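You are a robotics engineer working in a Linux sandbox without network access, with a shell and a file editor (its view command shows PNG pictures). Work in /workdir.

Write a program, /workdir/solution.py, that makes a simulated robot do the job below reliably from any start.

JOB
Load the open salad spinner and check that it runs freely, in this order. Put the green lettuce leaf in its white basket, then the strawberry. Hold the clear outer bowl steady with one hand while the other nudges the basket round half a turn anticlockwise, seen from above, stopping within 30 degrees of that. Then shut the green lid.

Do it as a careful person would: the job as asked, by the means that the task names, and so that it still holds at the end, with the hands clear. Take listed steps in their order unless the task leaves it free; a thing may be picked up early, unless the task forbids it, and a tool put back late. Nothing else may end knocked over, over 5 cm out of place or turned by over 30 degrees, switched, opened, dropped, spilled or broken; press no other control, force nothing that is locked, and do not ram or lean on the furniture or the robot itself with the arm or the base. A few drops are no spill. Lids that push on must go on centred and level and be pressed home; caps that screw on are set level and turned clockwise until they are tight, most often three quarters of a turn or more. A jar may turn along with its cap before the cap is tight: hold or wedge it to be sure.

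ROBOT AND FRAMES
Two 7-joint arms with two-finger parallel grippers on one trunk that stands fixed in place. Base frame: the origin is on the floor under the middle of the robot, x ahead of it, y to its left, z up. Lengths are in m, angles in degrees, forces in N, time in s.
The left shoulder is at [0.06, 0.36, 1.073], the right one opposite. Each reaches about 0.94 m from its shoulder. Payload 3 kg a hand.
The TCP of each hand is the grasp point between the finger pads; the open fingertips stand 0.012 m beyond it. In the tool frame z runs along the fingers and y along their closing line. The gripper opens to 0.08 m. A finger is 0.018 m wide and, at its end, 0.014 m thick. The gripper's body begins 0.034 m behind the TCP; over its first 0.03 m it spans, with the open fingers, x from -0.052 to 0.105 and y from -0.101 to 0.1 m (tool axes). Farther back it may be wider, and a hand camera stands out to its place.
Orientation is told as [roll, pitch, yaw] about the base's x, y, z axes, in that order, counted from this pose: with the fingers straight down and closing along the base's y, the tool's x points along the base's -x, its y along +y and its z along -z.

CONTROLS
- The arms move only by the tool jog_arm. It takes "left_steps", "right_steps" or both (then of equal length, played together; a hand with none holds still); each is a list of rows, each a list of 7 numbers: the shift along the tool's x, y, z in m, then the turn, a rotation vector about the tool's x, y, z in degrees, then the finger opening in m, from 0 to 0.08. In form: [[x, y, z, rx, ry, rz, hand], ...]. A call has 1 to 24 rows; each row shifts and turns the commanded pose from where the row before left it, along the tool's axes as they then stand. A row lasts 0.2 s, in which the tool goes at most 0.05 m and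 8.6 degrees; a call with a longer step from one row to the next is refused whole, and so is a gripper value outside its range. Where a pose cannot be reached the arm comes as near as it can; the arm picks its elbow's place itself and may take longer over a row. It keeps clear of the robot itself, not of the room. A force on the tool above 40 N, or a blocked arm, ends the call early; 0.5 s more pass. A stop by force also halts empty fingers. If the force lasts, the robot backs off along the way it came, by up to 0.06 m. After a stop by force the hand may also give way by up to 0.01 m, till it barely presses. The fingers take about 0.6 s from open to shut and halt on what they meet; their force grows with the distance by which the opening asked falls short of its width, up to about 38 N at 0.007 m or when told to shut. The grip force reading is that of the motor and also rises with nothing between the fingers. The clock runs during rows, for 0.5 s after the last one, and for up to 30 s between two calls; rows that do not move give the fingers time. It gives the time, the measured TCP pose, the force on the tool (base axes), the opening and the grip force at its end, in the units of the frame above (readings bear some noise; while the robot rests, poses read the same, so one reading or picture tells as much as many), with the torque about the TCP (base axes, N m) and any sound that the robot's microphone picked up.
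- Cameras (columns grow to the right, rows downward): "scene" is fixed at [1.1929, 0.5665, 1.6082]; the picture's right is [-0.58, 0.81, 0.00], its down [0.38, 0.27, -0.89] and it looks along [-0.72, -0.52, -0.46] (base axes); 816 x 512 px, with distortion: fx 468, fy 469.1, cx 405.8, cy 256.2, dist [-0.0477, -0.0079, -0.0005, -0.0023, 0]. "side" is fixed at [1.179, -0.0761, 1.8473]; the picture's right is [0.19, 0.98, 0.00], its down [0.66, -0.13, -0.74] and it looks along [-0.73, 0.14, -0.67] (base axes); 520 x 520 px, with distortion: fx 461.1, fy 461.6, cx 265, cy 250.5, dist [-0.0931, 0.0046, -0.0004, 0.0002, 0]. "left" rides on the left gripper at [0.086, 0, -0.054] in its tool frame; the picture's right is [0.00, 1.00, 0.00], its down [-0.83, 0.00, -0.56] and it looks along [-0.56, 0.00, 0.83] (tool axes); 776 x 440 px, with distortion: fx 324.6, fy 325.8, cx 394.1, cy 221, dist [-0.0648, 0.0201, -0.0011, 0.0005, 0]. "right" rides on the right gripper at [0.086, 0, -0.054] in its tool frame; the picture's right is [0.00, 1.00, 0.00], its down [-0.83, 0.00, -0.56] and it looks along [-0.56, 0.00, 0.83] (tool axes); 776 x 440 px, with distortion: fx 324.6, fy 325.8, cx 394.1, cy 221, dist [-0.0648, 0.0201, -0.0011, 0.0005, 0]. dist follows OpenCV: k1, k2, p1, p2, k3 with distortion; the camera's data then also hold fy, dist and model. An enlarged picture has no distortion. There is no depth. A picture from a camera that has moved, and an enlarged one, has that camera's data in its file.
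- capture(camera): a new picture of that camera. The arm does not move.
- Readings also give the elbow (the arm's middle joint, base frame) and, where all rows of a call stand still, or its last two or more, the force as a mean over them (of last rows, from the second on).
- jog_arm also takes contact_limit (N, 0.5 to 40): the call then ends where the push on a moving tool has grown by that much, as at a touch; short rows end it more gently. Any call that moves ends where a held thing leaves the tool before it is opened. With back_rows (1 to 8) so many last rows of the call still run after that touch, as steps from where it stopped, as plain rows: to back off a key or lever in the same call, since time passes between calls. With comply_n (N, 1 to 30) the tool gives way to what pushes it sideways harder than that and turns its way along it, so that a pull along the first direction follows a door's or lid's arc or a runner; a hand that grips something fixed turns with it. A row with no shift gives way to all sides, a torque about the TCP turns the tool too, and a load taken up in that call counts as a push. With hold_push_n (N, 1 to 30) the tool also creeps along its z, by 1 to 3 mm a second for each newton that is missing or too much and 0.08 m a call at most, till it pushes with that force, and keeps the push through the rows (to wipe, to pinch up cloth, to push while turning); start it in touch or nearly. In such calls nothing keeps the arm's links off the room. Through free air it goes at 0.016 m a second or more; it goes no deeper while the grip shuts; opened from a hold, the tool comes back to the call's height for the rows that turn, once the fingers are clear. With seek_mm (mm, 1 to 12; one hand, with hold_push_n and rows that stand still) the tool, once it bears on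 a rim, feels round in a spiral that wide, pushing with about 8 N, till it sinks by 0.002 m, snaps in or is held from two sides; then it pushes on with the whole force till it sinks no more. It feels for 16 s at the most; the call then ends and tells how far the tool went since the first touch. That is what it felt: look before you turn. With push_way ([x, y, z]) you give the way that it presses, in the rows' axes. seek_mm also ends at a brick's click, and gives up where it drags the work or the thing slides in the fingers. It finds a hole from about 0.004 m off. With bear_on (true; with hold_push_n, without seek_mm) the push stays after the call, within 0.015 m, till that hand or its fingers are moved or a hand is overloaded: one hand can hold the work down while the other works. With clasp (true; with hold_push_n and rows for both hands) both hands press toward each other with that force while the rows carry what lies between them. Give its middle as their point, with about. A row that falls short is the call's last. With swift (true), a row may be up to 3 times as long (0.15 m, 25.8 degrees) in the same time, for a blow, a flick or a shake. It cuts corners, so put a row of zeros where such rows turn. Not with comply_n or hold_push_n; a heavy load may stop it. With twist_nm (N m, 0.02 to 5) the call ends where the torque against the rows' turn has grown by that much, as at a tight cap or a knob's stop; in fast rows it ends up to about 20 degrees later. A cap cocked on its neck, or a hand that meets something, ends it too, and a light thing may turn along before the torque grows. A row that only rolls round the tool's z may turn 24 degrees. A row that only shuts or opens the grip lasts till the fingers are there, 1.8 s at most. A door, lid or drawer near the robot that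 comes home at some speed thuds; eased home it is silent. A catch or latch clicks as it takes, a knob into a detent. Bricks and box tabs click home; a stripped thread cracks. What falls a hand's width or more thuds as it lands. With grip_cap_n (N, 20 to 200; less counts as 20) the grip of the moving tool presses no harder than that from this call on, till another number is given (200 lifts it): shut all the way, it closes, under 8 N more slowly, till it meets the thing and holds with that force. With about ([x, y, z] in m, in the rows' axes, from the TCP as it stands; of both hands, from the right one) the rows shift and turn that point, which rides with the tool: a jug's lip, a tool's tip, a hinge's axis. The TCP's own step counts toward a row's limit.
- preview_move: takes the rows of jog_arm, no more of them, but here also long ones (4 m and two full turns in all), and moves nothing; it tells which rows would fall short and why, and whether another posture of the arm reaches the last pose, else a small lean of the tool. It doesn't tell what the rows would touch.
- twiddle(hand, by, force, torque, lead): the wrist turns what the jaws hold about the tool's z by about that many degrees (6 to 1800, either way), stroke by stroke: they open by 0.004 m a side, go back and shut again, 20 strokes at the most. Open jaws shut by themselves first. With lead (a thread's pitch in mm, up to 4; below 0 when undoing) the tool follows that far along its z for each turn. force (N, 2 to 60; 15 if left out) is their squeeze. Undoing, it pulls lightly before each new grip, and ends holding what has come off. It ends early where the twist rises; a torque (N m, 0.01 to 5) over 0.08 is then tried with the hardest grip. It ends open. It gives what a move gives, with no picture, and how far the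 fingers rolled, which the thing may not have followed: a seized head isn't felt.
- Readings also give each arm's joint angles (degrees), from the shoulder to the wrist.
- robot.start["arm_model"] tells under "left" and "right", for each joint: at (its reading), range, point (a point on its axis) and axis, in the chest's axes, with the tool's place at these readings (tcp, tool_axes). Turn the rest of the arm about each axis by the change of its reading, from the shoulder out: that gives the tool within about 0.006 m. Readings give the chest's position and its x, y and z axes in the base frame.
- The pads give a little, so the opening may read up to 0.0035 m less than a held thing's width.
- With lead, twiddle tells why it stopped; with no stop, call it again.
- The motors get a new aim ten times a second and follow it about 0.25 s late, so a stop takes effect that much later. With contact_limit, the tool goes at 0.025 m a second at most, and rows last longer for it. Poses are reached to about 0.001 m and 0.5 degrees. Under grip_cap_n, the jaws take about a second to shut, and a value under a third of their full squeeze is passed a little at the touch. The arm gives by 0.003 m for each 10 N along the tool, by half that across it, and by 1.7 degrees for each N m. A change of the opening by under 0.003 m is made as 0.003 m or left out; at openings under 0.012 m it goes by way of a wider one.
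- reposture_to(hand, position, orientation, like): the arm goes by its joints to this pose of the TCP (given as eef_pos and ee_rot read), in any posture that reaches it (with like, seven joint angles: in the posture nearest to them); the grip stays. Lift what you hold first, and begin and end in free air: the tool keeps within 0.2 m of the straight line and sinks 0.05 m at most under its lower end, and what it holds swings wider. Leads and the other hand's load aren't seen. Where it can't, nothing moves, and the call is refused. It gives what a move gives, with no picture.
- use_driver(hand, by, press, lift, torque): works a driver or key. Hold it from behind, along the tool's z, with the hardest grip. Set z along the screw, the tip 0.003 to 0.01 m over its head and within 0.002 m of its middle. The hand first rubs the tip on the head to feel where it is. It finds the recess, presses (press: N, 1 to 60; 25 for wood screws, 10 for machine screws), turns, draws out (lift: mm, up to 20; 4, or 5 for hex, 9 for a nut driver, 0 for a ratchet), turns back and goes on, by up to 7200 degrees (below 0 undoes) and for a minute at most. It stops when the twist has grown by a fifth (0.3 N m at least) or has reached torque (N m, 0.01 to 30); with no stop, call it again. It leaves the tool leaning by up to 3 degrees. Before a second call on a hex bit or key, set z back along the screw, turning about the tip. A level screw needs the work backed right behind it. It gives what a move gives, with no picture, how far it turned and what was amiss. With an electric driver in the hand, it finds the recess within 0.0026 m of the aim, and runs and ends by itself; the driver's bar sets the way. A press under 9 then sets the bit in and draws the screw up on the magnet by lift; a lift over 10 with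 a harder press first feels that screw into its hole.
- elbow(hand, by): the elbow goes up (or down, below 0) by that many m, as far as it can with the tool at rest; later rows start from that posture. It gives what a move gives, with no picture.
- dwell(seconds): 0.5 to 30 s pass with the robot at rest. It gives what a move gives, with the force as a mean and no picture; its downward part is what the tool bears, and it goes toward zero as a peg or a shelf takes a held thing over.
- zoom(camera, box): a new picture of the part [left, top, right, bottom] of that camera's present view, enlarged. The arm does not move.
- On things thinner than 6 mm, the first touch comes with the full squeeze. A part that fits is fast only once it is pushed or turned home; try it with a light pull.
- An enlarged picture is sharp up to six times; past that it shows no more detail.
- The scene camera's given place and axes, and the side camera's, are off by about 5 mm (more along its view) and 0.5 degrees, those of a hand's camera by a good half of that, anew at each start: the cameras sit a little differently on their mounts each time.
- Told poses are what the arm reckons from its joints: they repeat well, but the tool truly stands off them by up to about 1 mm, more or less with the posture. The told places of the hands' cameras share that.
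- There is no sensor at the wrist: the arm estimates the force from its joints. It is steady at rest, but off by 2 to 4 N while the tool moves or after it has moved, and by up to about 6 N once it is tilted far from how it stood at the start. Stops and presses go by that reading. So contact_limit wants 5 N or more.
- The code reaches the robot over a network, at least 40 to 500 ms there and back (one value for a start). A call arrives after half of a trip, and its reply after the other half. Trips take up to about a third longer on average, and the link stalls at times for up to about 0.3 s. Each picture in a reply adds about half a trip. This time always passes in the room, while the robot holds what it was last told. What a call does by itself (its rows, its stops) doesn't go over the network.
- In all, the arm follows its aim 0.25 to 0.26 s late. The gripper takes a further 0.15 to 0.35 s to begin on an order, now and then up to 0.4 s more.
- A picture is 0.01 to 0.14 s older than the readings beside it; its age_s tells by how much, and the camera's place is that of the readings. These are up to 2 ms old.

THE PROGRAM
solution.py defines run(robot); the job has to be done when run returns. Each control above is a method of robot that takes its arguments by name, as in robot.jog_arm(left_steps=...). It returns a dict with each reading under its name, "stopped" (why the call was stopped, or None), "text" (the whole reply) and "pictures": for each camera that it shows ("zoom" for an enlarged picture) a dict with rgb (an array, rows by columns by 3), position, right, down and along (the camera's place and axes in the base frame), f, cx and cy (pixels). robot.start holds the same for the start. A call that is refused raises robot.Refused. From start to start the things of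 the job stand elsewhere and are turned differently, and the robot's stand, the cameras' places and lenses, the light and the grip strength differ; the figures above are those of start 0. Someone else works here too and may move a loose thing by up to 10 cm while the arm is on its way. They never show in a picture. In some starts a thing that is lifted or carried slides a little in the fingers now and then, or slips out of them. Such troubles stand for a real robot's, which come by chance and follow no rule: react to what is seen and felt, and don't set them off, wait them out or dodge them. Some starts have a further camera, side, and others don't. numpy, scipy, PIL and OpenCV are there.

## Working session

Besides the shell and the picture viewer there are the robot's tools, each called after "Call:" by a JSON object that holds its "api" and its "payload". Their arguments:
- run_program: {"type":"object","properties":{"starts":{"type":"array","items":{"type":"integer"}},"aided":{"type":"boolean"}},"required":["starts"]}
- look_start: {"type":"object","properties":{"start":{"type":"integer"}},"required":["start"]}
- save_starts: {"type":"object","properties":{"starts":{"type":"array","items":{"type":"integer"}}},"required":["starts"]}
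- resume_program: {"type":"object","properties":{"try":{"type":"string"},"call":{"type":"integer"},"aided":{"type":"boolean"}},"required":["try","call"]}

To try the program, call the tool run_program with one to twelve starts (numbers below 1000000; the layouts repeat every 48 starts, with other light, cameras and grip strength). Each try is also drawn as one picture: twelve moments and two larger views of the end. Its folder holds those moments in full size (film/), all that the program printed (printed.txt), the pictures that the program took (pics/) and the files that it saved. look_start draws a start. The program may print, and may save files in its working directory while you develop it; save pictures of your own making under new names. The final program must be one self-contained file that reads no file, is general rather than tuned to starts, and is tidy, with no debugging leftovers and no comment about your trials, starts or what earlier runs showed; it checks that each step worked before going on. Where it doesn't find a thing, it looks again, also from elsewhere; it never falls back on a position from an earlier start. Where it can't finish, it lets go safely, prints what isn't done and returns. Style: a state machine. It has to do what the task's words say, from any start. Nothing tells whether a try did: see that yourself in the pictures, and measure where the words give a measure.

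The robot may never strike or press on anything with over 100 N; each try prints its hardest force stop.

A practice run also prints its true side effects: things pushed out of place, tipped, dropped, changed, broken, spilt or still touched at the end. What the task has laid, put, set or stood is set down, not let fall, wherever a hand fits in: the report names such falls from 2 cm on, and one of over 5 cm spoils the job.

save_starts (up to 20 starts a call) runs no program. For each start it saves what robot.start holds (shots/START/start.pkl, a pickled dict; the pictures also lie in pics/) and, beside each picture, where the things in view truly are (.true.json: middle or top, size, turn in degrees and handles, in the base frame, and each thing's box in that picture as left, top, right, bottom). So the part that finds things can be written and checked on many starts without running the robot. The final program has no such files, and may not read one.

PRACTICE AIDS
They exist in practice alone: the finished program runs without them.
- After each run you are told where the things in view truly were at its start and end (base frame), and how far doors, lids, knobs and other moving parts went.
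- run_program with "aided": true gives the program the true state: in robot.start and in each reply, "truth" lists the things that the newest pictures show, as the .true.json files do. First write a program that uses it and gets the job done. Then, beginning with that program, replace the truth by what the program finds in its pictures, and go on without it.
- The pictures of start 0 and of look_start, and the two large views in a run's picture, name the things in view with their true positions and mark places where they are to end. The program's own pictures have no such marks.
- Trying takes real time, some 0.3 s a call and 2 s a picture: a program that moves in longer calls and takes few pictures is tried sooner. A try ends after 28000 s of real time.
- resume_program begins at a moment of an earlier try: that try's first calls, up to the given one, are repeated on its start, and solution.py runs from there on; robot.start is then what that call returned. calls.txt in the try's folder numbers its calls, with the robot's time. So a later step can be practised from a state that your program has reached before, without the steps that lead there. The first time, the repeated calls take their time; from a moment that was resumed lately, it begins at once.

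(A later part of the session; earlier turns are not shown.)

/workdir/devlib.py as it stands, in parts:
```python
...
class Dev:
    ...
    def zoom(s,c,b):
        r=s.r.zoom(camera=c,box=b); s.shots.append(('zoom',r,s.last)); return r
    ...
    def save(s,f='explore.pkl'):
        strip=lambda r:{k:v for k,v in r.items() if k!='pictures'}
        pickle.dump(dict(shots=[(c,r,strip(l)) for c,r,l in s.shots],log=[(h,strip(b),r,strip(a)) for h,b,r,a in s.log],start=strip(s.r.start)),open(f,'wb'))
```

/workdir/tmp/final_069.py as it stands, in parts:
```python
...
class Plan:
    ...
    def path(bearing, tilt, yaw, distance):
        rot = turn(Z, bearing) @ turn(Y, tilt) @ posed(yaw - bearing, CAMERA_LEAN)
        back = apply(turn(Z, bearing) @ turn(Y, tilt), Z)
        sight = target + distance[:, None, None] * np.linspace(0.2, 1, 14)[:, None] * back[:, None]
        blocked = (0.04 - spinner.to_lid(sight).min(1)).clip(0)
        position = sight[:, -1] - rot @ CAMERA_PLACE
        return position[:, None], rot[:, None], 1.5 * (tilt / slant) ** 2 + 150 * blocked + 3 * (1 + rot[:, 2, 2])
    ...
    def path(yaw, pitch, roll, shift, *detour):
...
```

View /workdir/tmp/look069.png

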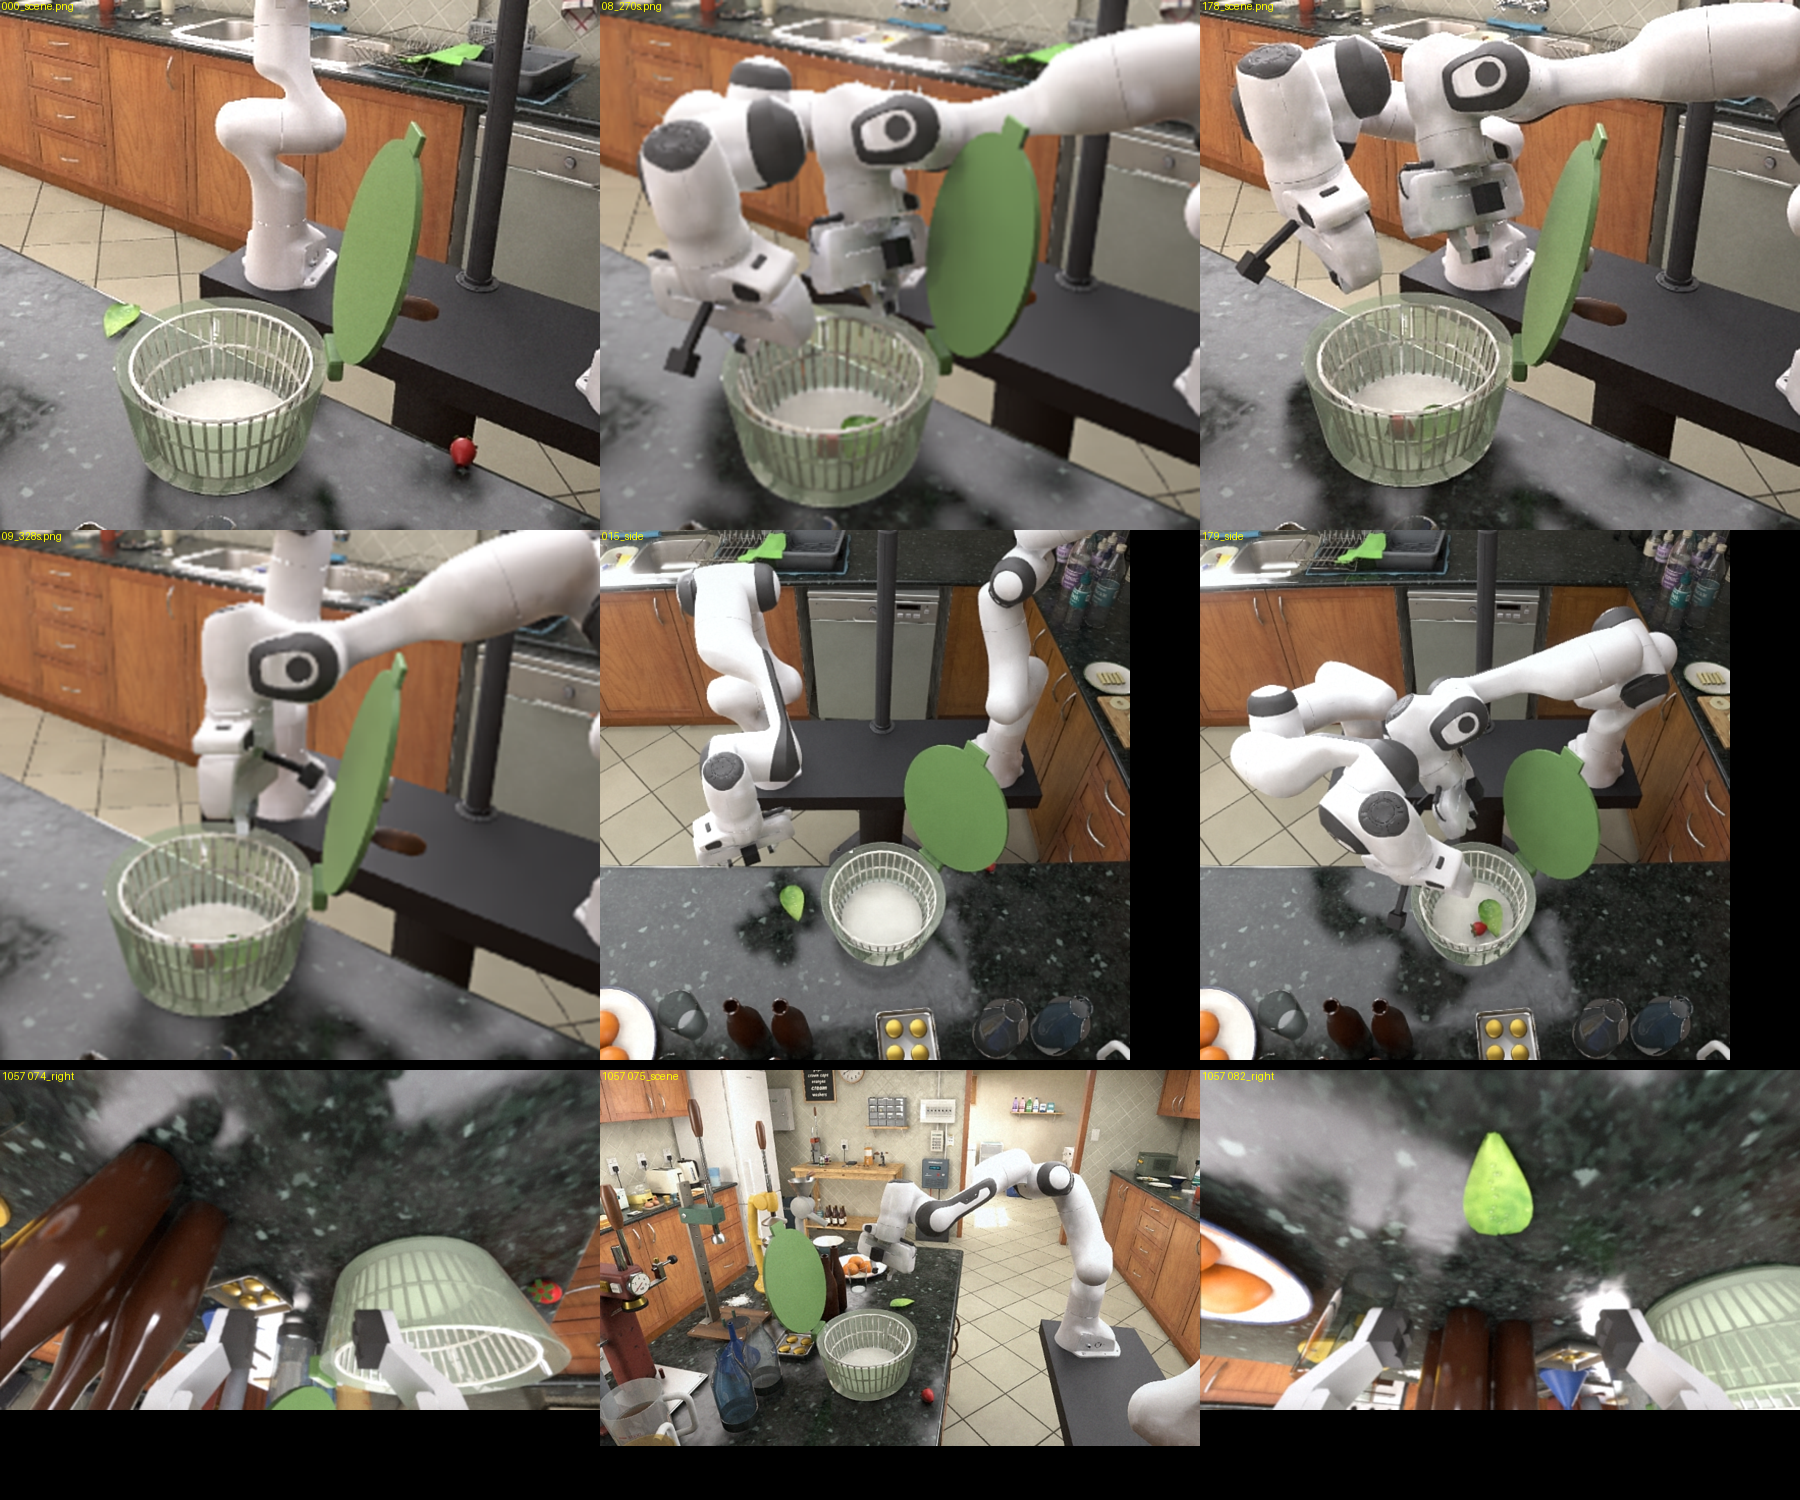

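View /workdir/tmp/sheet.png

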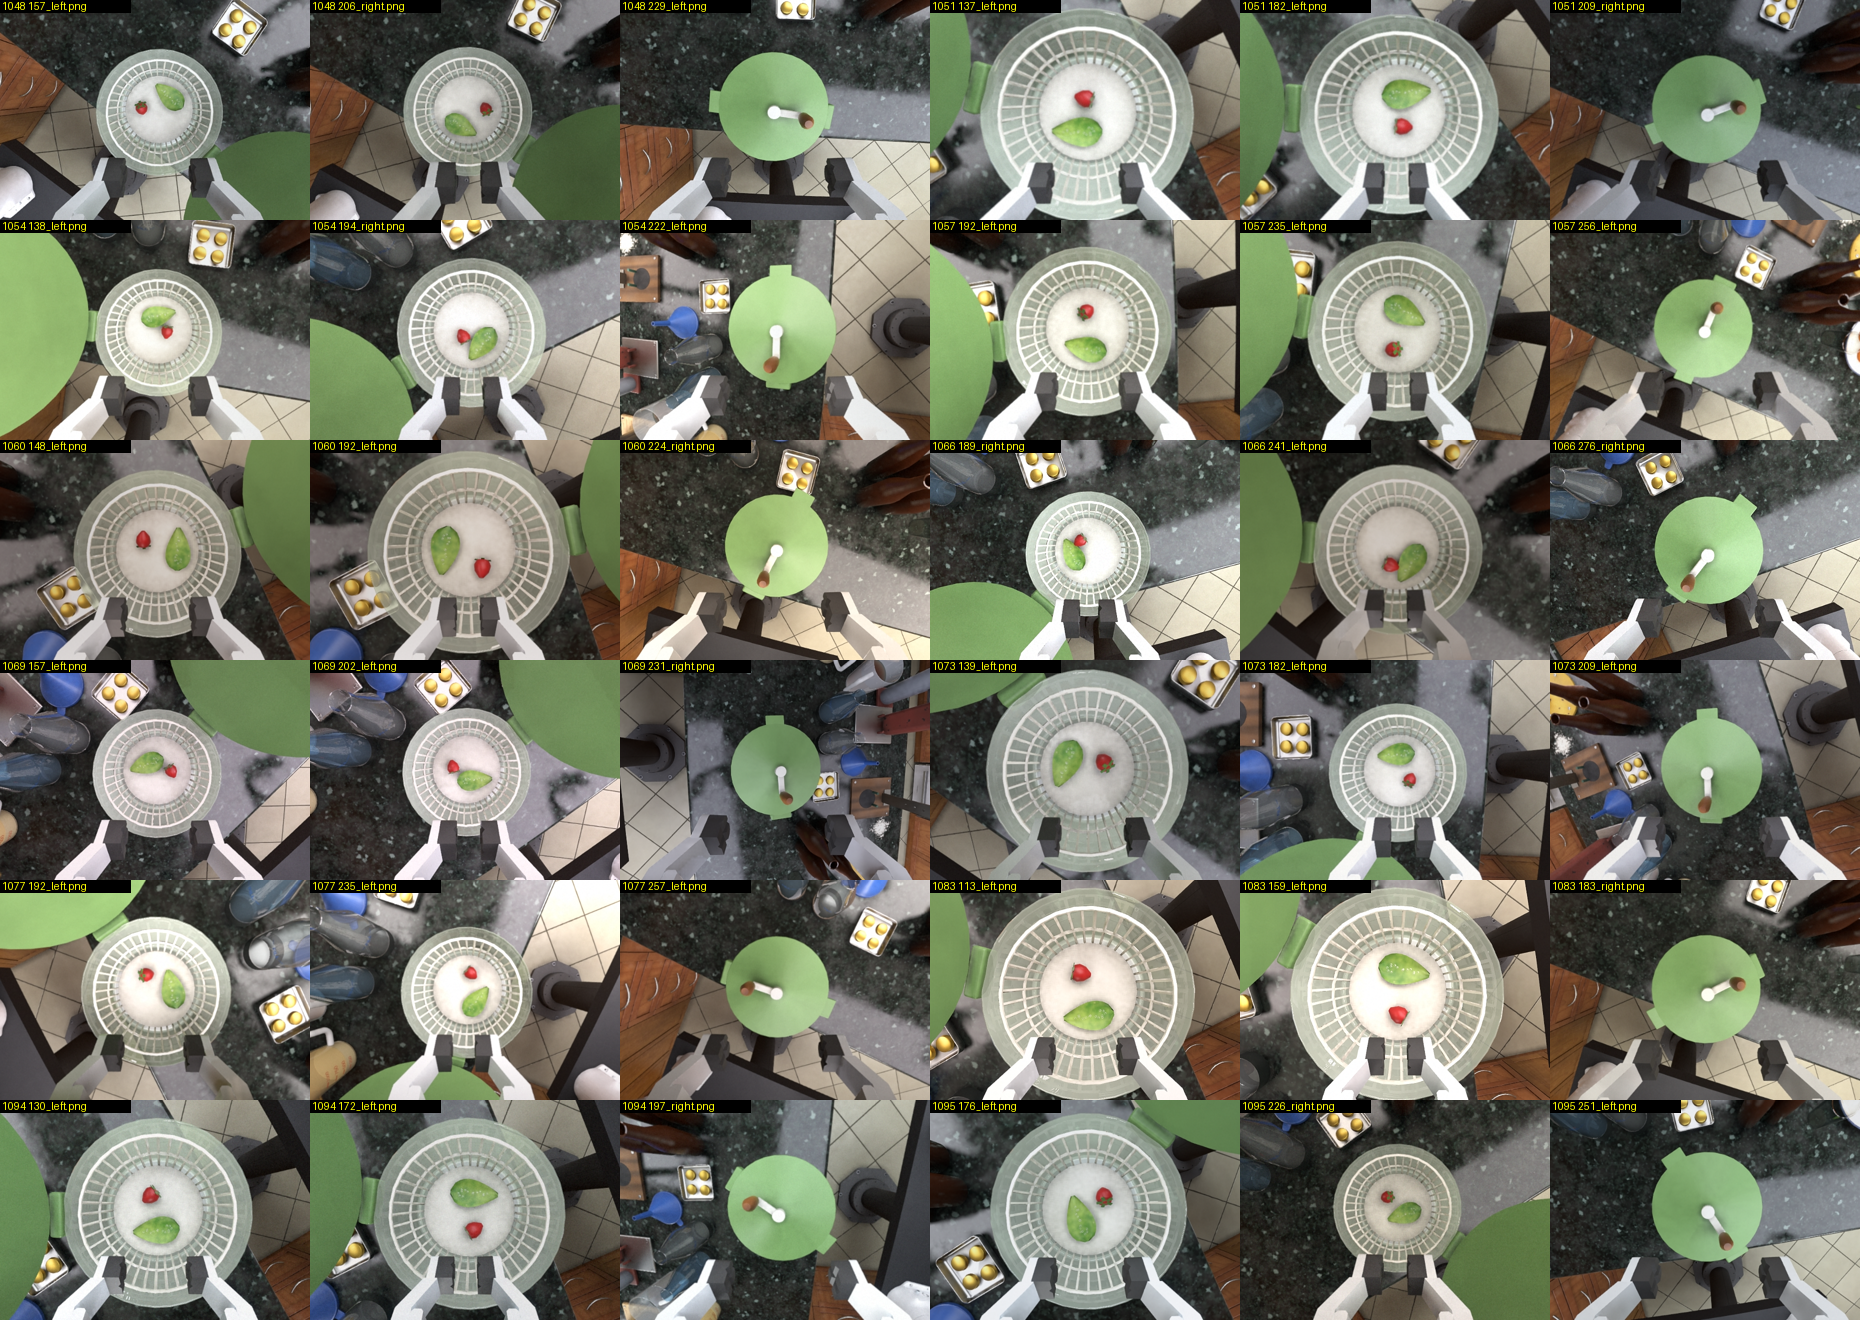

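```bash
cd /workdir && sed -n 480,750p solution.py; sed -n 884,912p solution.py
```

```text
# ---------------------------------------------------------------- the arms and what is round them

def mirrored(spheres, signs):
    return np.r_[spheres, spheres * (*signs, 1)]


# The right arm's links behind joints 3 to 6, from the shoulder, with the arm straight up.  The left is mirrored.
LINKS = {2: beads(((0, 0, 0.14), (0, 0, 0.22), 0.065, 2), ((0.05, 0.04, 0.28), (0.083, 0.055, 0.316), 0.062, 2)),
         3: beads(((0.083, -0.055, 0.316), (0.03, -0.025, 0.38), 0.062, 2), ((0, 0, 0.385), (0, 0, 0.48), 0.062, 3)),
         4: beads(((0, 0.025, 0.53), (0, 0.07, 0.57), 0.045, 2), ((0, 0.085, 0.61), (0, 0.09, 0.65), 0.036, 2),
                  ((0, 0.075, 0.70), (0, 0.03, 0.70), 0.056, 2)),
         5: beads(((0, -0.005, 0.70), (-0.045, 0, 0.70), 0.052, 2), ((-0.088, 0, 0.665), (-0.088, 0, 0.715), 0.054, 2))}
# The gripper without its fingers, in the tool frame.
PALM = np.r_[
    beads(((0, -0.084, -0.052), (0, 0.084, -0.052), 0.018, 13), ((0, -0.068, -0.09), (0, 0.068, -0.09), 0.03, 5),
          ((-0.036, 0, -0.061), (-0.036, 0, -0.072), 0.018, 2), ((0.045, 0, -0.098), (0.07, 0, -0.086), 0.016, 2),
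          ((0.092, 0, -0.068), (0.092, 0, -0.068), 0.022, 1), ((0, 0, -0.125), (0, 0, -0.155), 0.048, 2)),
    mirrored(beads(((0, 0.084, -0.068), (0, 0.084, -0.10), 0.0185, 3),
                   ((-0.011, 0.094, -0.042), (0.011, 0.094, -0.042), 0.006, 2),
                   ((-0.048, 0.012, -0.05), (-0.048, 0.012, -0.05), 0.005, 1)), (1, -1, 1))]
BULGE = beads(((-0.012, 0.06, -0.135), (0.012, 0.06, -0.135), 0.028, 2))      # on the left wrist; mirrored on the right
# The whole hand, coarsely.
HULL = beads(((0, -0.072, -0.072), (0, 0.072, -0.072), 0.044, 4), ((0.092, 0, -0.068), (0.092, 0, -0.068), 0.024, 1),
             ((0, 0, -0.135), (0, 0, -0.135), 0.06, 1), ((0, -0.015, -0.012), (0, 0.015, -0.012), 0.025, 2))
FINGER = beads(((0, 0.007, 0.003), (0, 0.008, -0.009), 0.009, 2), ((0, 0.013, -0.024), (0, 0.013, -0.024), 0.013, 1))
ROOMY_RANGES = rad([[-120, 120], [-85, 92], [-150, 150], [34, 165], [-155, 155], [-25, 170], [-200, 110]])


class Arm:
    """One arm's kinematics, for many postures at once."""

    def __init__(self, hand, start):
        model = start["arm_model"][hand]
        chest, axes = np.array(start["chest position"]), np.array(start["chest axes"])
        self.hand, self.side = hand, 1 if hand == "left" else -1
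        self.points, self.axes = chest + np.array(model["point"]) @ axes, unit(np.array(model["axis"]) @ axes)
        rots, shifts = self.frames(-rad(model["at"]))
        self.tcp = rots[6] @ (chest + np.array(model["tcp"]) @ axes) + shifts[6]
        self.tool = rots[6] @ (np.array(model["tool_axes"]) @ axes).T
        self.points, self.axes = apply(rots, self.points) + shifts, apply(rots, self.axes)
        self.shoulder = self.points[0]
        self.links = {joint: spheres * (1, -self.side, 1, 1) + (*self.shoulder, 0) for joint, spheres in LINKS.items()}
        self.palm = np.r_[PALM, BULGE * (1, self.side, 1, 1)]
        self.radii = np.concatenate([spheres[:, 3] for spheres in LINKS.values()])
        self.senses = np.sign(self.axes.sum(1))
        self.low, self.high = np.clip(ROOMY_RANGES.T, *rad(model["range"]).T)

    def frames(self, q):
        """The rotations and shifts that take each link from the straight arm to these postures."""
        rots, shifts = [np.eye(3)], [np.zeros(3)]
        for joint in range(7):
            rots.append(rots[-1] @ turn(self.axes[joint], q[..., joint]))
            shifts.append(shifts[-1] + (rots[-2] - rots[-1]) @ self.points[joint])
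        return np.stack(rots[1:], -3), np.stack(shifts[1:], -2)

    def pose(self, q, frames=None):
        rots, shifts = frames or self.frames(q)
        return rots[..., 6, :, :] @ self.tcp + shifts[..., 6, :], rots[..., 6, :, :] @ self.tool

    def reach(self, q, position, rot, steps, free=False):
        """Move postures to poses by the least joint motion.  Gives them, and by how much they miss."""
        for step in range(steps + 1):
            rots, shifts = self.frames(q)
            tcp, tool = self.pose(q, (rots, shifts))
            swing = np.cross(tool, rot, axis=-2).sum(-1) / 2
            angle = np.arctan2(norm(swing), ((tool * rot).sum((-1, -2)) - 1) / 2)
            error = np.concatenate([position - tcp, 0.2 * angle[..., None] * unit(swing)], -1)
            if step == steps:
                return q, norm(error)
            axes = apply(rots, self.axes)
            levers = tcp[..., None, :] - apply(rots, self.points) - shifts
            effect = np.concatenate([np.cross(axes, levers), 0.2 * axes], -1)
            damping = (1e-5 + 0.05 * norm(error) ** 2)[..., None, None] * np.eye(6)
            change = (effect @ np.linalg.solve(effect.swapaxes(-1, -2) @ effect + damping, error[..., None]))[..., 0]
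            q = q + change if free else np.clip(q + change, self.low, self.high)

    def follow(self, q, positions, rots):
        """The postures that jogging through these poses leads to, and the worst miss or overrun of a range."""
        postures, fault = [], 0
        for i in range(positions.shape[-2]):
            q, miss = self.reach(q, positions[..., i, :], rots[..., i, :, :], 2, free=True)
            postures.append(q)
            fault = np.maximum(fault, miss + 0.1 * np.maximum(self.low - q, q - self.high).max(-1).clip(0))
        return np.stack(postures, -2), fault

    def guesses(self, rng, positions):
        """Postures with the elbow up that point roughly at these places."""
        q = rng.normal(rad([0, 35, 0, 80, 0, 80, -45]), rad([30, 20, 45, 20, 60, 40, 90]), (len(positions), 7))
        way = positions - self.shoulder
        q[:, 0] += self.senses[0] * np.arctan2(way[:, 1], way[:, 0]) - 0.5 * q[:, 2]
        return np.clip(q, self.low, self.high)

    def spheres(self, q, *on_tool):
        """Centres and radii of the spheres round the links, and of each further set that rides on the tool."""
        rots, shifts = self.frames(q)
        tcp, tool = self.pose(q, (rots, shifts))
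        links = np.concatenate([s[:, :3] @ rots[..., j, :, :].swapaxes(-1, -2) + shifts[..., j, None, :]
                                for j, s in self.links.items()], -2)
        riders = [(s[:, :3] @ tool.swapaxes(-1, -2) + tcp[..., None, :], s[:, 3]) for s in on_tool]
        return [(links, self.radii), *riders]

    def outline(self, q):
        """Coarse spheres round the arm in one posture, or in several."""
        return np.vstack([np.c_[centres.reshape(-1, 3), np.resize(radii, centres.size // 3)]
                          for centres, radii in self.spheres(q, HULL)])


def to_spheres(points, spheres):
    if not len(spheres):
        return np.ones(points.shape[:-1])
    return (cdist(spheres[:, :3], points.reshape(-1, 3)) - spheres[:, 3:]).min(0).reshape(points.shape[:-1])


class World:
    """What one arm has to keep clear of.

    Beyond the job's things the counter bears others that are not modelled, so straying there counts as a risk.
    """
    TRUNK = np.r_[beads(((-0.05, 0, 0.8), (-0.05, 0, 1.45), 0.05, 9)),
                  beads(((-0.04, -0.06, 1.49), (-0.04, 0.06, 1.49), 0.06, 3)),
                  mirrored(beads(((0.06, 0.36, 0.85), (0.06, 0.36, 0.95), 0.09, 2)), (1, -1, 1))]
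    CLUTTER_Z = COUNTER_Z + 0.26
    WAYS = heading(np.linspace(0, 2 * np.pi, 24, endpoint=False))

    def __init__(self, arm, other_arm, spinner, lying=(), free_spots=()):
        self.arm, self.spinner = arm, spinner
        self.robot = np.r_[other_arm, self.TRUNK]
        self.lying = np.array(lying)
        free = np.array([[*arm.shoulder, 0.5], [*arm.shoulder * (1, -1, 1), 0.5], [*spinner.centre, LID_R + 0.06],
                         *([*spot, 0.06] for spot in free_spots)])
        self.bounds = (self.WAYS @ free[:, :3].T + free[:, 3]).max(1, keepdims=True)

    def stray(self, *parts):
        """How far these sets of spheres reach into space where other things may stand."""
        stray = 0
        for centres, radii in parts:
            beyond = (self.WAYS @ centres.reshape(-1, 3).T - self.bounds).max(0).reshape(centres.shape[:-1]) + radii
            depth = np.maximum(np.minimum(beyond, self.CLUTTER_Z - centres[..., 2] + radii), beyond - 0.17)
            stray = np.maximum(stray, depth.max(-1))
        return stray

    def judge(self, q, opening, load=(), touches="", lid=None, leeway=np.inf):
        """For each posture: the least room beyond the needed margins, and a cost for narrow or risky places."""
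        fingers = np.vstack([mirrored(FINGER + (0, opening / 2, 0, 0), (1, -1, 1)), *load])
        links, hull, palm, fingers = self.arm.spheres(q, HULL, self.arm.palm, fingers)
        lid = None if lid is None else lid[..., None]
        things = {"counter": lambda p: np.minimum(p[..., 2] - COUNTER_Z, to_spheres(p, self.lying) - 0.004),
                  "bowl": self.spinner.to_bowl, "lid": lambda p: self.spinner.to_lid(p, lid) - 0.005}

        def room(part, *distances):
            return np.minimum.reduce([(distance(part[0]) - part[1]).min(-1) for distance in distances])

        untouched = [distance for name, distance in things.items() if name != touches]
        close = np.minimum(room(palm, *things.values()), room(fingers, *untouched)) - 0.003
        wide = np.minimum.reduce([room(links, things["counter"]) - 0.022,
                                  room(links, things["bowl"], things["lid"]) - 0.010,
                                  room(hull, lambda p: norm(p - self.arm.shoulder) - 0.16),
                                  *(room(part, lambda p: to_spheres(p, self.robot)) - 0.02 for part in (links, hull))])
        stray = self.stray(links, hull)
        unease = 0.6 * np.exp(-close.clip(0) / 0.005) + 1.5 * np.exp(-wide.clip(0) / 0.015) + (stray / 0.03) ** 2
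        return np.minimum.reduce([close, wide, leeway - stray]), unease


# ---------------------------------------------------------------- planning

@dataclass(frozen=True)
class Move:
    """A family of tool paths.  path(*numbers) gives positions, rotations and a cost of its own."""
    path: object
    bounds: list
    opening: float
    load: object = ()                 # spheres round what the fingers hold (tool frame)
    touches: str = ""                 # what the fingers may touch
    lid: object = None                # gives the lid's angles along the path, where the move changes them
    leeway: float = np.inf            # how far the arm may stray


@dataclass(frozen=True)
class Plan:
    hand: str
    numbers: np.ndarray
    positions: np.ndarray
    rots: np.ndarray
    postures: np.ndarray
    cost: float
    fault: float                      # by how much it misses a pose or cuts into a margin

    @property
    def sound(self):
        return self.fault < 0.0006

    @property
    def usable(self):
        return self.fault < 0.004

    @property
    def rank(self):
        return self.cost if self.sound else 1000 + self.fault


def joint_rank(plans):
    """Orders sets of plans by their worst fault, and the sound ones by cost."""
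    return max(0 if plan.sound else plan.fault for plan in plans), sum(plan.cost for plan in plans)


def effort(change):
    return norm(change * (1.0, 1.0, 0.8, 0.8, 0.5, 0.5, 0.3))


def assess(world, move, numbers, seeds, present, steps):
    """Plans for these members of a move's family, each begun in the posture that its seed leads to."""
    positions, rots, cost = move.path(*numbers.T)
    first, _ = world.arm.reach(seeds, positions[:, 0], rots[:, 0], steps)
    postures, fault = world.arm.follow(first, positions, rots)
    slack, unease = np.full(len(numbers), -0.1), np.zeros(len(numbers))
    near = np.flatnonzero(fault <= max(0.03, np.quantile(fault, 0.1)))
    lid = move.lid and move.lid(*numbers[near].T)
    room, narrow = world.judge(postures[near], move.opening, move.load, move.touches, lid, move.leeway)
    slack[near], unease[near] = room.min(1), narrow.max(1) + 0.6 * np.exp(-room[:, 0].clip(0) / 0.015)
    cost = cost + unease + 0.25 * effort(first - present) + 0.3 * effort(np.diff(postures, axis=1)).sum(1)
    fault = fault + (-slack).clip(0)
    return [Plan(world.arm.hand, *plan) for plan in zip(numbers, positions, rots, postures, cost, fault)]


def sample(world, move, present, rng, fine=150):
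    """Plans from all over a move's family, the most promising first.  A fault is fined at that rate."""
    low, high = np.array(move.bounds).T
    numbers = rng.uniform(low, high, (2000, len(low)))
    plans = assess(world, move, numbers, world.arm.guesses(rng, move.path(*numbers.T)[0][:, 0]), present, 14)
    return sorted(plans, key=lambda plan: plan.cost + fine * plan.fault)


def refine(world, move, leaders, present, rng, fine=150, spread=0.12):
    """The best plan that an evolution strategy finds from these; the weaker lines die out on the way."""
    low, high = np.array(move.bounds).T
    scale = np.r_[np.minimum(high - low, 2.0), 3.0]      # the last number swivels the elbow
    tribes = [(0.0, plan.numbers, plan.postures[0], spread ** 2 * np.eye(len(scale))) for plan in leaders]
    fittest = []
    for generation in range(32):
        if generation in (6, 12, 20):
            tribes = sorted(tribes, key=lambda tribe: tribe[0])[:(len(tribes) + 1) // 2]
            if generation > 6 and min(plan.rank for plan in fittest) < 1.2:
                break
        size = min(256 // len(tribes), 48)
        _, means, postures, spreads = (np.array(part) for part in zip(*tribes))
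        steps = rng.normal(size=(len(tribes), size, len(scale))) @ np.linalg.cholesky(spreads).swapaxes(1, 2)
        numbers = (means[:, None] + steps[..., :-1] * scale[:-1]).clip(low, high).reshape(-1, len(low))
        seeds = (postures[:, None] + steps[..., -1:] * scale[-1] * np.eye(7)[2]).reshape(-1, 7)
        plans = assess(world, move, numbers, seeds, present, 5)
        fittest.append(min(plans, key=lambda plan: plan.rank))
        fitness = np.reshape([plan.cost + fine * 1.1 ** (generation + 3) * plan.fault for plan in plans], (-1, size))
        for i, elite in enumerate(np.argsort(fitness)[:, :size // 4]):
            chosen = [plans[i * size + k] for k in elite]
            tribes[i] = (fitness[i, elite].mean(), np.mean([plan.numbers for plan in chosen], 0), chosen[0].postures[0],
                         0.65 * spreads[i] + 0.38 * steps[i, elite].T @ steps[i, elite] / len(elite))
    return min(fittest, key=lambda plan: plan.rank)


def search(world, move, present, rng):
    """The best plan for a move, from leaders in unlike postures.  A hard move gets further goes."""
    best = None
    for fine, good_enough in ((150, 4), (300, 1000), (3000, 1000), (3000, np.inf)):
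        leaders = []
        for plan in sample(world, move, present, rng, fine)[:300]:
            if len(leaders) < 16 and all(effort(plan.postures[0] - other.postures[0]) > 0.45 for other in leaders):
                leaders.append(plan)
        best = min(filter(None, (best, refine(world, move, leaders, present, rng, fine))), key=lambda plan: plan.rank)
        if best.rank < good_enough or best.fault > 0.03:
            return best



def holding(spinner, asides=ALL_ROUND):
    """Pinch the bowl's rim square on one of its flats, so that it is not twisted, and above the basket's ring."""
    def path(aside, flip, pitch):
        bearing = spinner.facing + FLAT * (aside // FLAT + 0.5)
        rot = turn(Z, bearing) @ turn(Y, WALL_LEAN) @ posed(np.where(flip > 0, np.pi / 2, -np.pi / 2), pitch)
        above = lowest_corner(rot, 0.0)[:, None] - 0.006
        position = spinner.centre + (RIM_R + np.tan(WALL_LEAN) * above) * heading(bearing) + (RIM_Z + above) * Z
        positions = position[:, None] - np.array([[0.07], [0.045], [0.02], [0]]) * rot[:, None, :, 2]
        return positions, np.repeat(rot[:, None], 4, 1), (pitch / rad(20)) ** 2
    return Move(path, [asides, (-1, 1), (-rad(35), rad(35))], 0.018, touches="bowl")


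def nudging(spinner):
    """Rest the shut fingertips on the basket's ring and take it along, anticlockwise."""
    def path(bearing, yaw, lean, sway):
        bearings = bearing[:, None] + STROKE * np.array([-0.5, -0.5, -0.5, -0.17, 0.17, 0.5, 0.5])
        local = turn(Y, lean) @ turn(X, sway) @ posed(yaw)
        tip = FINGERTIP * local[..., 2]
        width = np.abs(local[:, 0, :2]) @ (FINGER_HALF, 0.014)
        offset = (RING_R - (width - 0.006).clip(0) / 2)[:, None] * X - tip
        offset[:, 2] = RING_TOP + lowest_corner(local, 0.028)
        positions = spinner.centre + apply(turn(Z, bearings), offset[:, None])
        positions[..., 2] += (0.06, 0.015, 0, 0, 0, 0, 0.015)
        return positions, turn(Z, bearings) @ local[:, None], (lean / rad(12)) ** 2 + (sway / rad(25)) ** 2
    return Move(path, [ALL_ROUND, ALL_ROUND, (-rad(20), rad(20)), (-rad(40), rad(40))], 0.0, touches="bowl")
```

```bash
cd /workdir && cmp solution.py tmp/final_069.py && cat > solution.py <<'E'
import pickle
def run(robot):
    print(robot.start["text"])
    pickle.dump({k: v for k, v in robot.start.items() if k != "pictures"}, open("state.pkl", "wb"))
    for cam in ("scene", "side", "left", "right"):
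        robot.capture(camera=cam)
    robot.zoom(camera="side", box=[60, 200, 280, 420])
    robot.zoom(camera="scene", box=[230, 200, 530, 450])
E
```

```text
(no output)
```

Call:
{"api": "resume_program", "payload": {"try": "runs/069_start1066", "call": 141}}

```text
start 1066: the simulator could not run this start; take another
```

Call:
{"api": "resume_program", "payload": {"try": "runs/069_start1066", "call": 142}}

```text
start 1066: the program ran to its end; ended at 271 s after 6 calls; force stops 0; side effects: spinner is still touched; spinner basket is still touched; picture: runs/071_start1066/film.png
truly, at the start (base frame, m): lettuce leaf middle [0.553, -0.31, 0.904], turned 113.0 degrees; salad spinner basket top [0.649, -0.029, 0.916], turned 38.0 degrees; strawberry middle [0.518, 0.229, 0.914], turned 103.0 degrees; salad spinner middle [0.644, -0.023, 0.964], turned 38.0 degrees; salad spinner basket middle [0.649, -0.029, 0.947], turned to -0.0 degrees (shut 0.0, open 360.0); salad spinner lid middle [0.542, 0.107, 1.158], turned to 105.0 degrees (shut 0.0, open 105.0); salad spinner crank middle [0.52, 0.135, 1.103], turned to -0.0 degrees (shut 0.0, open 360.0)
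truly, at the end (base frame, m): lettuce leaf middle [0.649, 0.028, 0.92], turned 118.0 degrees; salad spinner basket top [0.657, -0.01, 0.916], turned 53.0 degrees; strawberry middle [0.685, 0.01, 0.93], turned -144.0 degrees; salad spinner middle [0.651, -0.005, 0.964], turned 50.0 degrees; salad spinner basket middle [0.657, -0.01, 0.947], turned to 2.9 degrees (shut 0.0, open 360.0); salad spinner lid middle [0.524, 0.101, 1.158], turned to 105.0 degrees (shut 0.0, open 105.0); salad spinner crank middle [0.496, 0.124, 1.103], turned to 0.1 degrees (shut 0.0, open 360.0); plain brew bottle middle [0.9, -0.195, 1.014], turned -90.0 degrees; crown cap middle [0.877, -0.012, 0.908], turned 90.0 degrees; crown cap middle [0.877, 0.034, 0.908], turned 90.0 degrees; plain brew bottle middle [0.9, -0.27, 1.014], turned -90.0 degrees; crown cap tin middle [0.9, 0.011, 0.91], turned 94.0 degrees; crown cap middle [0.923, -0.012, 0.908], turned 90.0 degrees; crown cap middle [0.923, 0.034, 0.908], turned 90.0 degrees; plain brew bottle middle [0.985, -0.195, 1.014], turned -90.0 degrees; plain brew bottle middle [0.985, -0.27, 1.014], turned -90.0 degrees
truly, parts that move: salad spinner basket turns from 0 (shut) to 360 (open) degrees: -0 at the start, -0.2 to -0 on the way, -0.2 at the end; salad spinner lid turns from 0 (shut) to 105 (open) degrees: 105 at the start, 105 to 105 on the way, 105 at the end; salad spinner crank turns from 0 (shut) to 360 (open) degrees: -0 at the start, -0 to 0.1 on the way, 0.1 at the end; cutlery top drawer slides from 0 (shut) to 380 (open) mm: 0 at the start, 0 to 0 on the way, 0 at the end; cutlery second drawer slides from 0 (shut) to 380 (open) mm: 0 at the start, 0 to 0 on the way, 0 at the end; salad spinner basket turns from 0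 (shut) to 360 (open) degrees: -0.2 at the start, -0.2 to -0.1 on the way, -0.1 at the end; salad spinner basket turns from 0 (shut) to 360 (open) degrees: 2.9 at the start, 2.9 to 2.9 on the way, 2.9 at the end
time_s: 269.8
left_eef_pos: [0.5342, -0.0203, 1.0312]
left_ee_rot: [-14.1, -28.0, 90.6]
left_wrist_force: [23.5, -8.1, 4.3]
left_torque: [-0.1, -0.19, 0.11]
left_finger_gap: 0.0043
left_grasp_force: 19.8
left_joint angles: [-6.1, 36.9, 67.6, 97.8, -58.4, 92.6, -199.1]
left_elbow: [0.2821, 0.307, 1.3072]
right_eef_pos: [0.6945, -0.1103, 1.0257]
right_ee_rot: [-3.6, -14.3, -168.2]
right_wrist_force: [-24.3, 10.4, 1.6]
right_torque: [0.15, 0.21, -0.35]
right_finger_gap: 0.0
right_grasp_force: 27.3
right_joint angles: [-21.3, 77.1, 96.5, 66.0, -68.9, 110.5, -141.7]
right_elbow: [0.375, -0.3948, 1.1529]
right joints allow a turn about the tool's z of: [270.0, -60.0]
chest position: [-0.0003, -0.0, 1.0728]
chest axes: [[1.0, 0.0, 0.0001], [0.0, 1.0, 0.0], [-0.0001, 0.0, 1.0]]
```

```bash
cd /workdir && cp solution.py tmp/probe.py && cp tmp/final_069.py solution.py && cmp solution.py runs/069_start1066/solution.py && echo restored && ls runs/071_start1066 runs/071_start1066/pics && python - <<'E'
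import glob, os
from PIL import Image, ImageDraw
fs=sorted(glob.glob('runs/071_start1066/pics/*.png'))[-4:]
s=Image.new('RGB',(1700,1250))
for i,f in enumerate(fs):
    im=Image.open(f).convert('RGB'); print(f,im.size); im.thumbnail((850,760))
    ImageDraw.Draw(im).text((2,0),os.path.basename(f),fill='yellow'); s.paste(im,(i%2*850,i//2*490))
s.save('tmp/look071.png')
E
```

```text
restored
runs/071_start1066:
calls.txt
film
film.png
pics
printed.txt
solution.py
state.pkl

runs/071_start1066/pics:
175_scene.json
175_scene.png
176_side.json
176_side.png
177_left.json
177_left.png
178_right.json
178_right.png
179_zoom.json
179_zoom.png
180_zoom.json
180_zoom.png
runs/071_start1066/pics/177_left.png (776, 440)
runs/071_start1066/pics/178_right.png (776, 440)
runs/071_start1066/pics/179_zoom.png (520, 520)
runs/071_start1066/pics/180_zoom.png (816, 510)
```

View /workdir/tmp/look071.png

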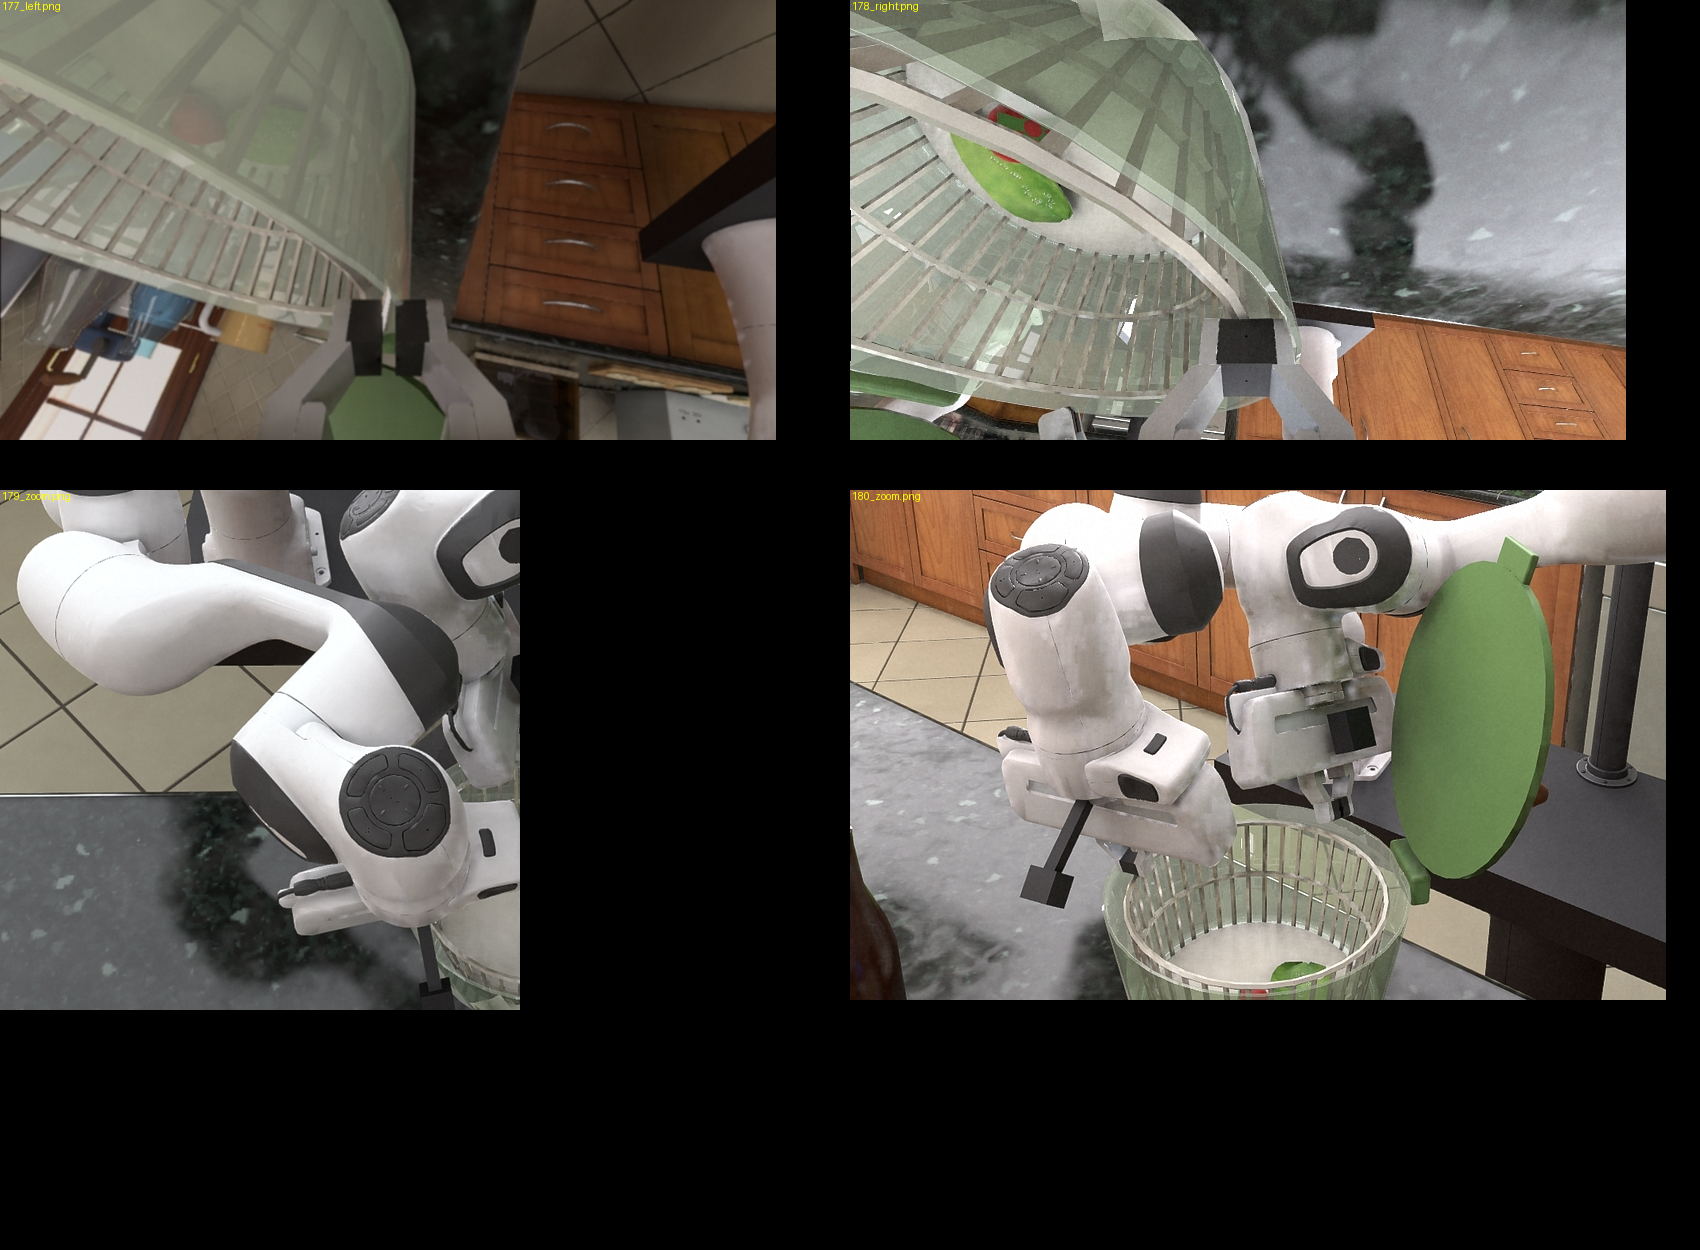

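```bash
cd /workdir && sed -n 14,34p tmp/final_069.py && grep -n "^STROKE\|^FLAT\|^WALL_LEAN\|^FINGER" tmp/final_069.py && cat > solution.py <<'E'
def run(robot):
    print(robot.start["text"])
    for cam in ("side", "left", "right"):
        robot.capture(camera=cam)
E
```

```text
from scipy.spatial.distance import cdist
from scipy.spatial.transform import Rotation

HANDS = ("left", "right")
X, Y, Z = IDENTITY = np.eye(3)
FINGERS_DOWN = np.diag([-1.0, 1.0, -1.0])
rad = np.radians

# Heights in the base frame and sizes of the things.
COUNTER_Z = 0.900
FLOOR_Z = 0.916                       # the basket's floor
RING_R, RING_Z = 0.1045, 1.0133       # the middle of the basket's top ring
RING_TOP = 1.015
RIM_R, RIM_Z = 0.120, 1.020           # the middle of the bowl's wall, at its rim
WALL_LEAN, FLAT = rad(11.8), rad(30)  # the wall is made of twelve flats, with a corner at the hinge
HINGE_R, HINGE_Z = 0.135, 1.026
LID_R, LID_HALF, LID_OPEN = 0.125, 0.005, rad(105)
TAB_END, TAB_WIDTH = 0.283, 0.050     # the lid's tab: its end from the hinge, and its width
FINGERTIP, FINGER_HALF = 0.0115, 0.009


19:FINGERS_DOWN = np.diag([-1.0, 1.0, -1.0])
28:WALL_LEAN, FLAT = rad(11.8), rad(30)  # the wall is made of twelve flats, with a corner at the hinge
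32:FINGERTIP, FINGER_HALF = 0.0115, 0.009
505:FINGER = beads(((0, 0.007, 0.003), (0, 0.008, -0.009), 0.009, 2), ((0, 0.013, -0.024), (0, 0.013, -0.024), 0.013, 1))
814:STROKE = rad(30)
```

Call:
{"api": "resume_program", "payload": {"try": "runs/069_start1066", "call": 129}}

```text
start 1066: the program ran to its end; ended at 240 s after 3 calls; force stops 0; side effects: none; picture: runs/072_start1066/film.png
truly, at the start (base frame, m): lettuce leaf middle [0.553, -0.31, 0.904], turned 113.0 degrees; salad spinner basket top [0.649, -0.029, 0.916], turned 38.0 degrees; strawberry middle [0.518, 0.229, 0.914], turned 103.0 degrees; salad spinner middle [0.644, -0.023, 0.964], turned 38.0 degrees; salad spinner basket middle [0.649, -0.029, 0.947], turned to -0.0 degrees (shut 0.0, open 360.0); salad spinner lid middle [0.542, 0.107, 1.158], turned to 105.0 degrees (shut 0.0, open 105.0); salad spinner crank middle [0.52, 0.135, 1.103], turned to -0.0 degrees (shut 0.0, open 360.0)
truly, at the end (base frame, m): lettuce leaf middle [0.651, 0.009, 0.92], turned 103.0 degrees; salad spinner basket top [0.649, -0.029, 0.916], turned 38.0 degrees; strawberry middle [0.681, -0.017, 0.93], turned -159.0 degrees; salad spinner middle [0.644, -0.023, 0.964], turned 38.0 degrees; salad spinner basket middle [0.649, -0.029, 0.947], turned to -0.2 degrees (shut 0.0, open 360.0); salad spinner lid middle [0.542, 0.107, 1.158], turned to 105.0 degrees (shut 0.0, open 105.0); salad spinner crank middle [0.52, 0.135, 1.103], turned to -0.0 degrees (shut 0.0, open 360.0); crown cap middle [0.877, -0.012, 0.908], turned 90.0 degrees; crown cap middle [0.877, 0.034, 0.908], turned 90.0 degrees; plain brew bottle middle [0.9, -0.195, 1.014], turned -90.0 degrees;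 crown cap tin middle [0.9, 0.011, 0.91], turned 94.0 degrees; crown cap middle [0.923, -0.012, 0.908], turned 90.0 degrees
truly, parts that move: salad spinner basket turns from 0 (shut) to 360 (open) degrees: -0 at the start, -0.2 to -0 on the way, -0.2 at the end; salad spinner lid turns from 0 (shut) to 105 (open) degrees: 105 at the start, 105 to 105 on the way, 105 at the end; salad spinner crank turns from 0 (shut) to 360 (open) degrees: -0 at the start, -0 to -0 on the way, -0 at the end; cutlery top drawer slides from 0 (shut) to 380 (open) mm: 0 at the start, 0 to 0 on the way, 0 at the end; cutlery second drawer slides from 0 (shut) to 380 (open) mm: 0 at the start, 0 to 0 on the way, 0 at the end
taken
```

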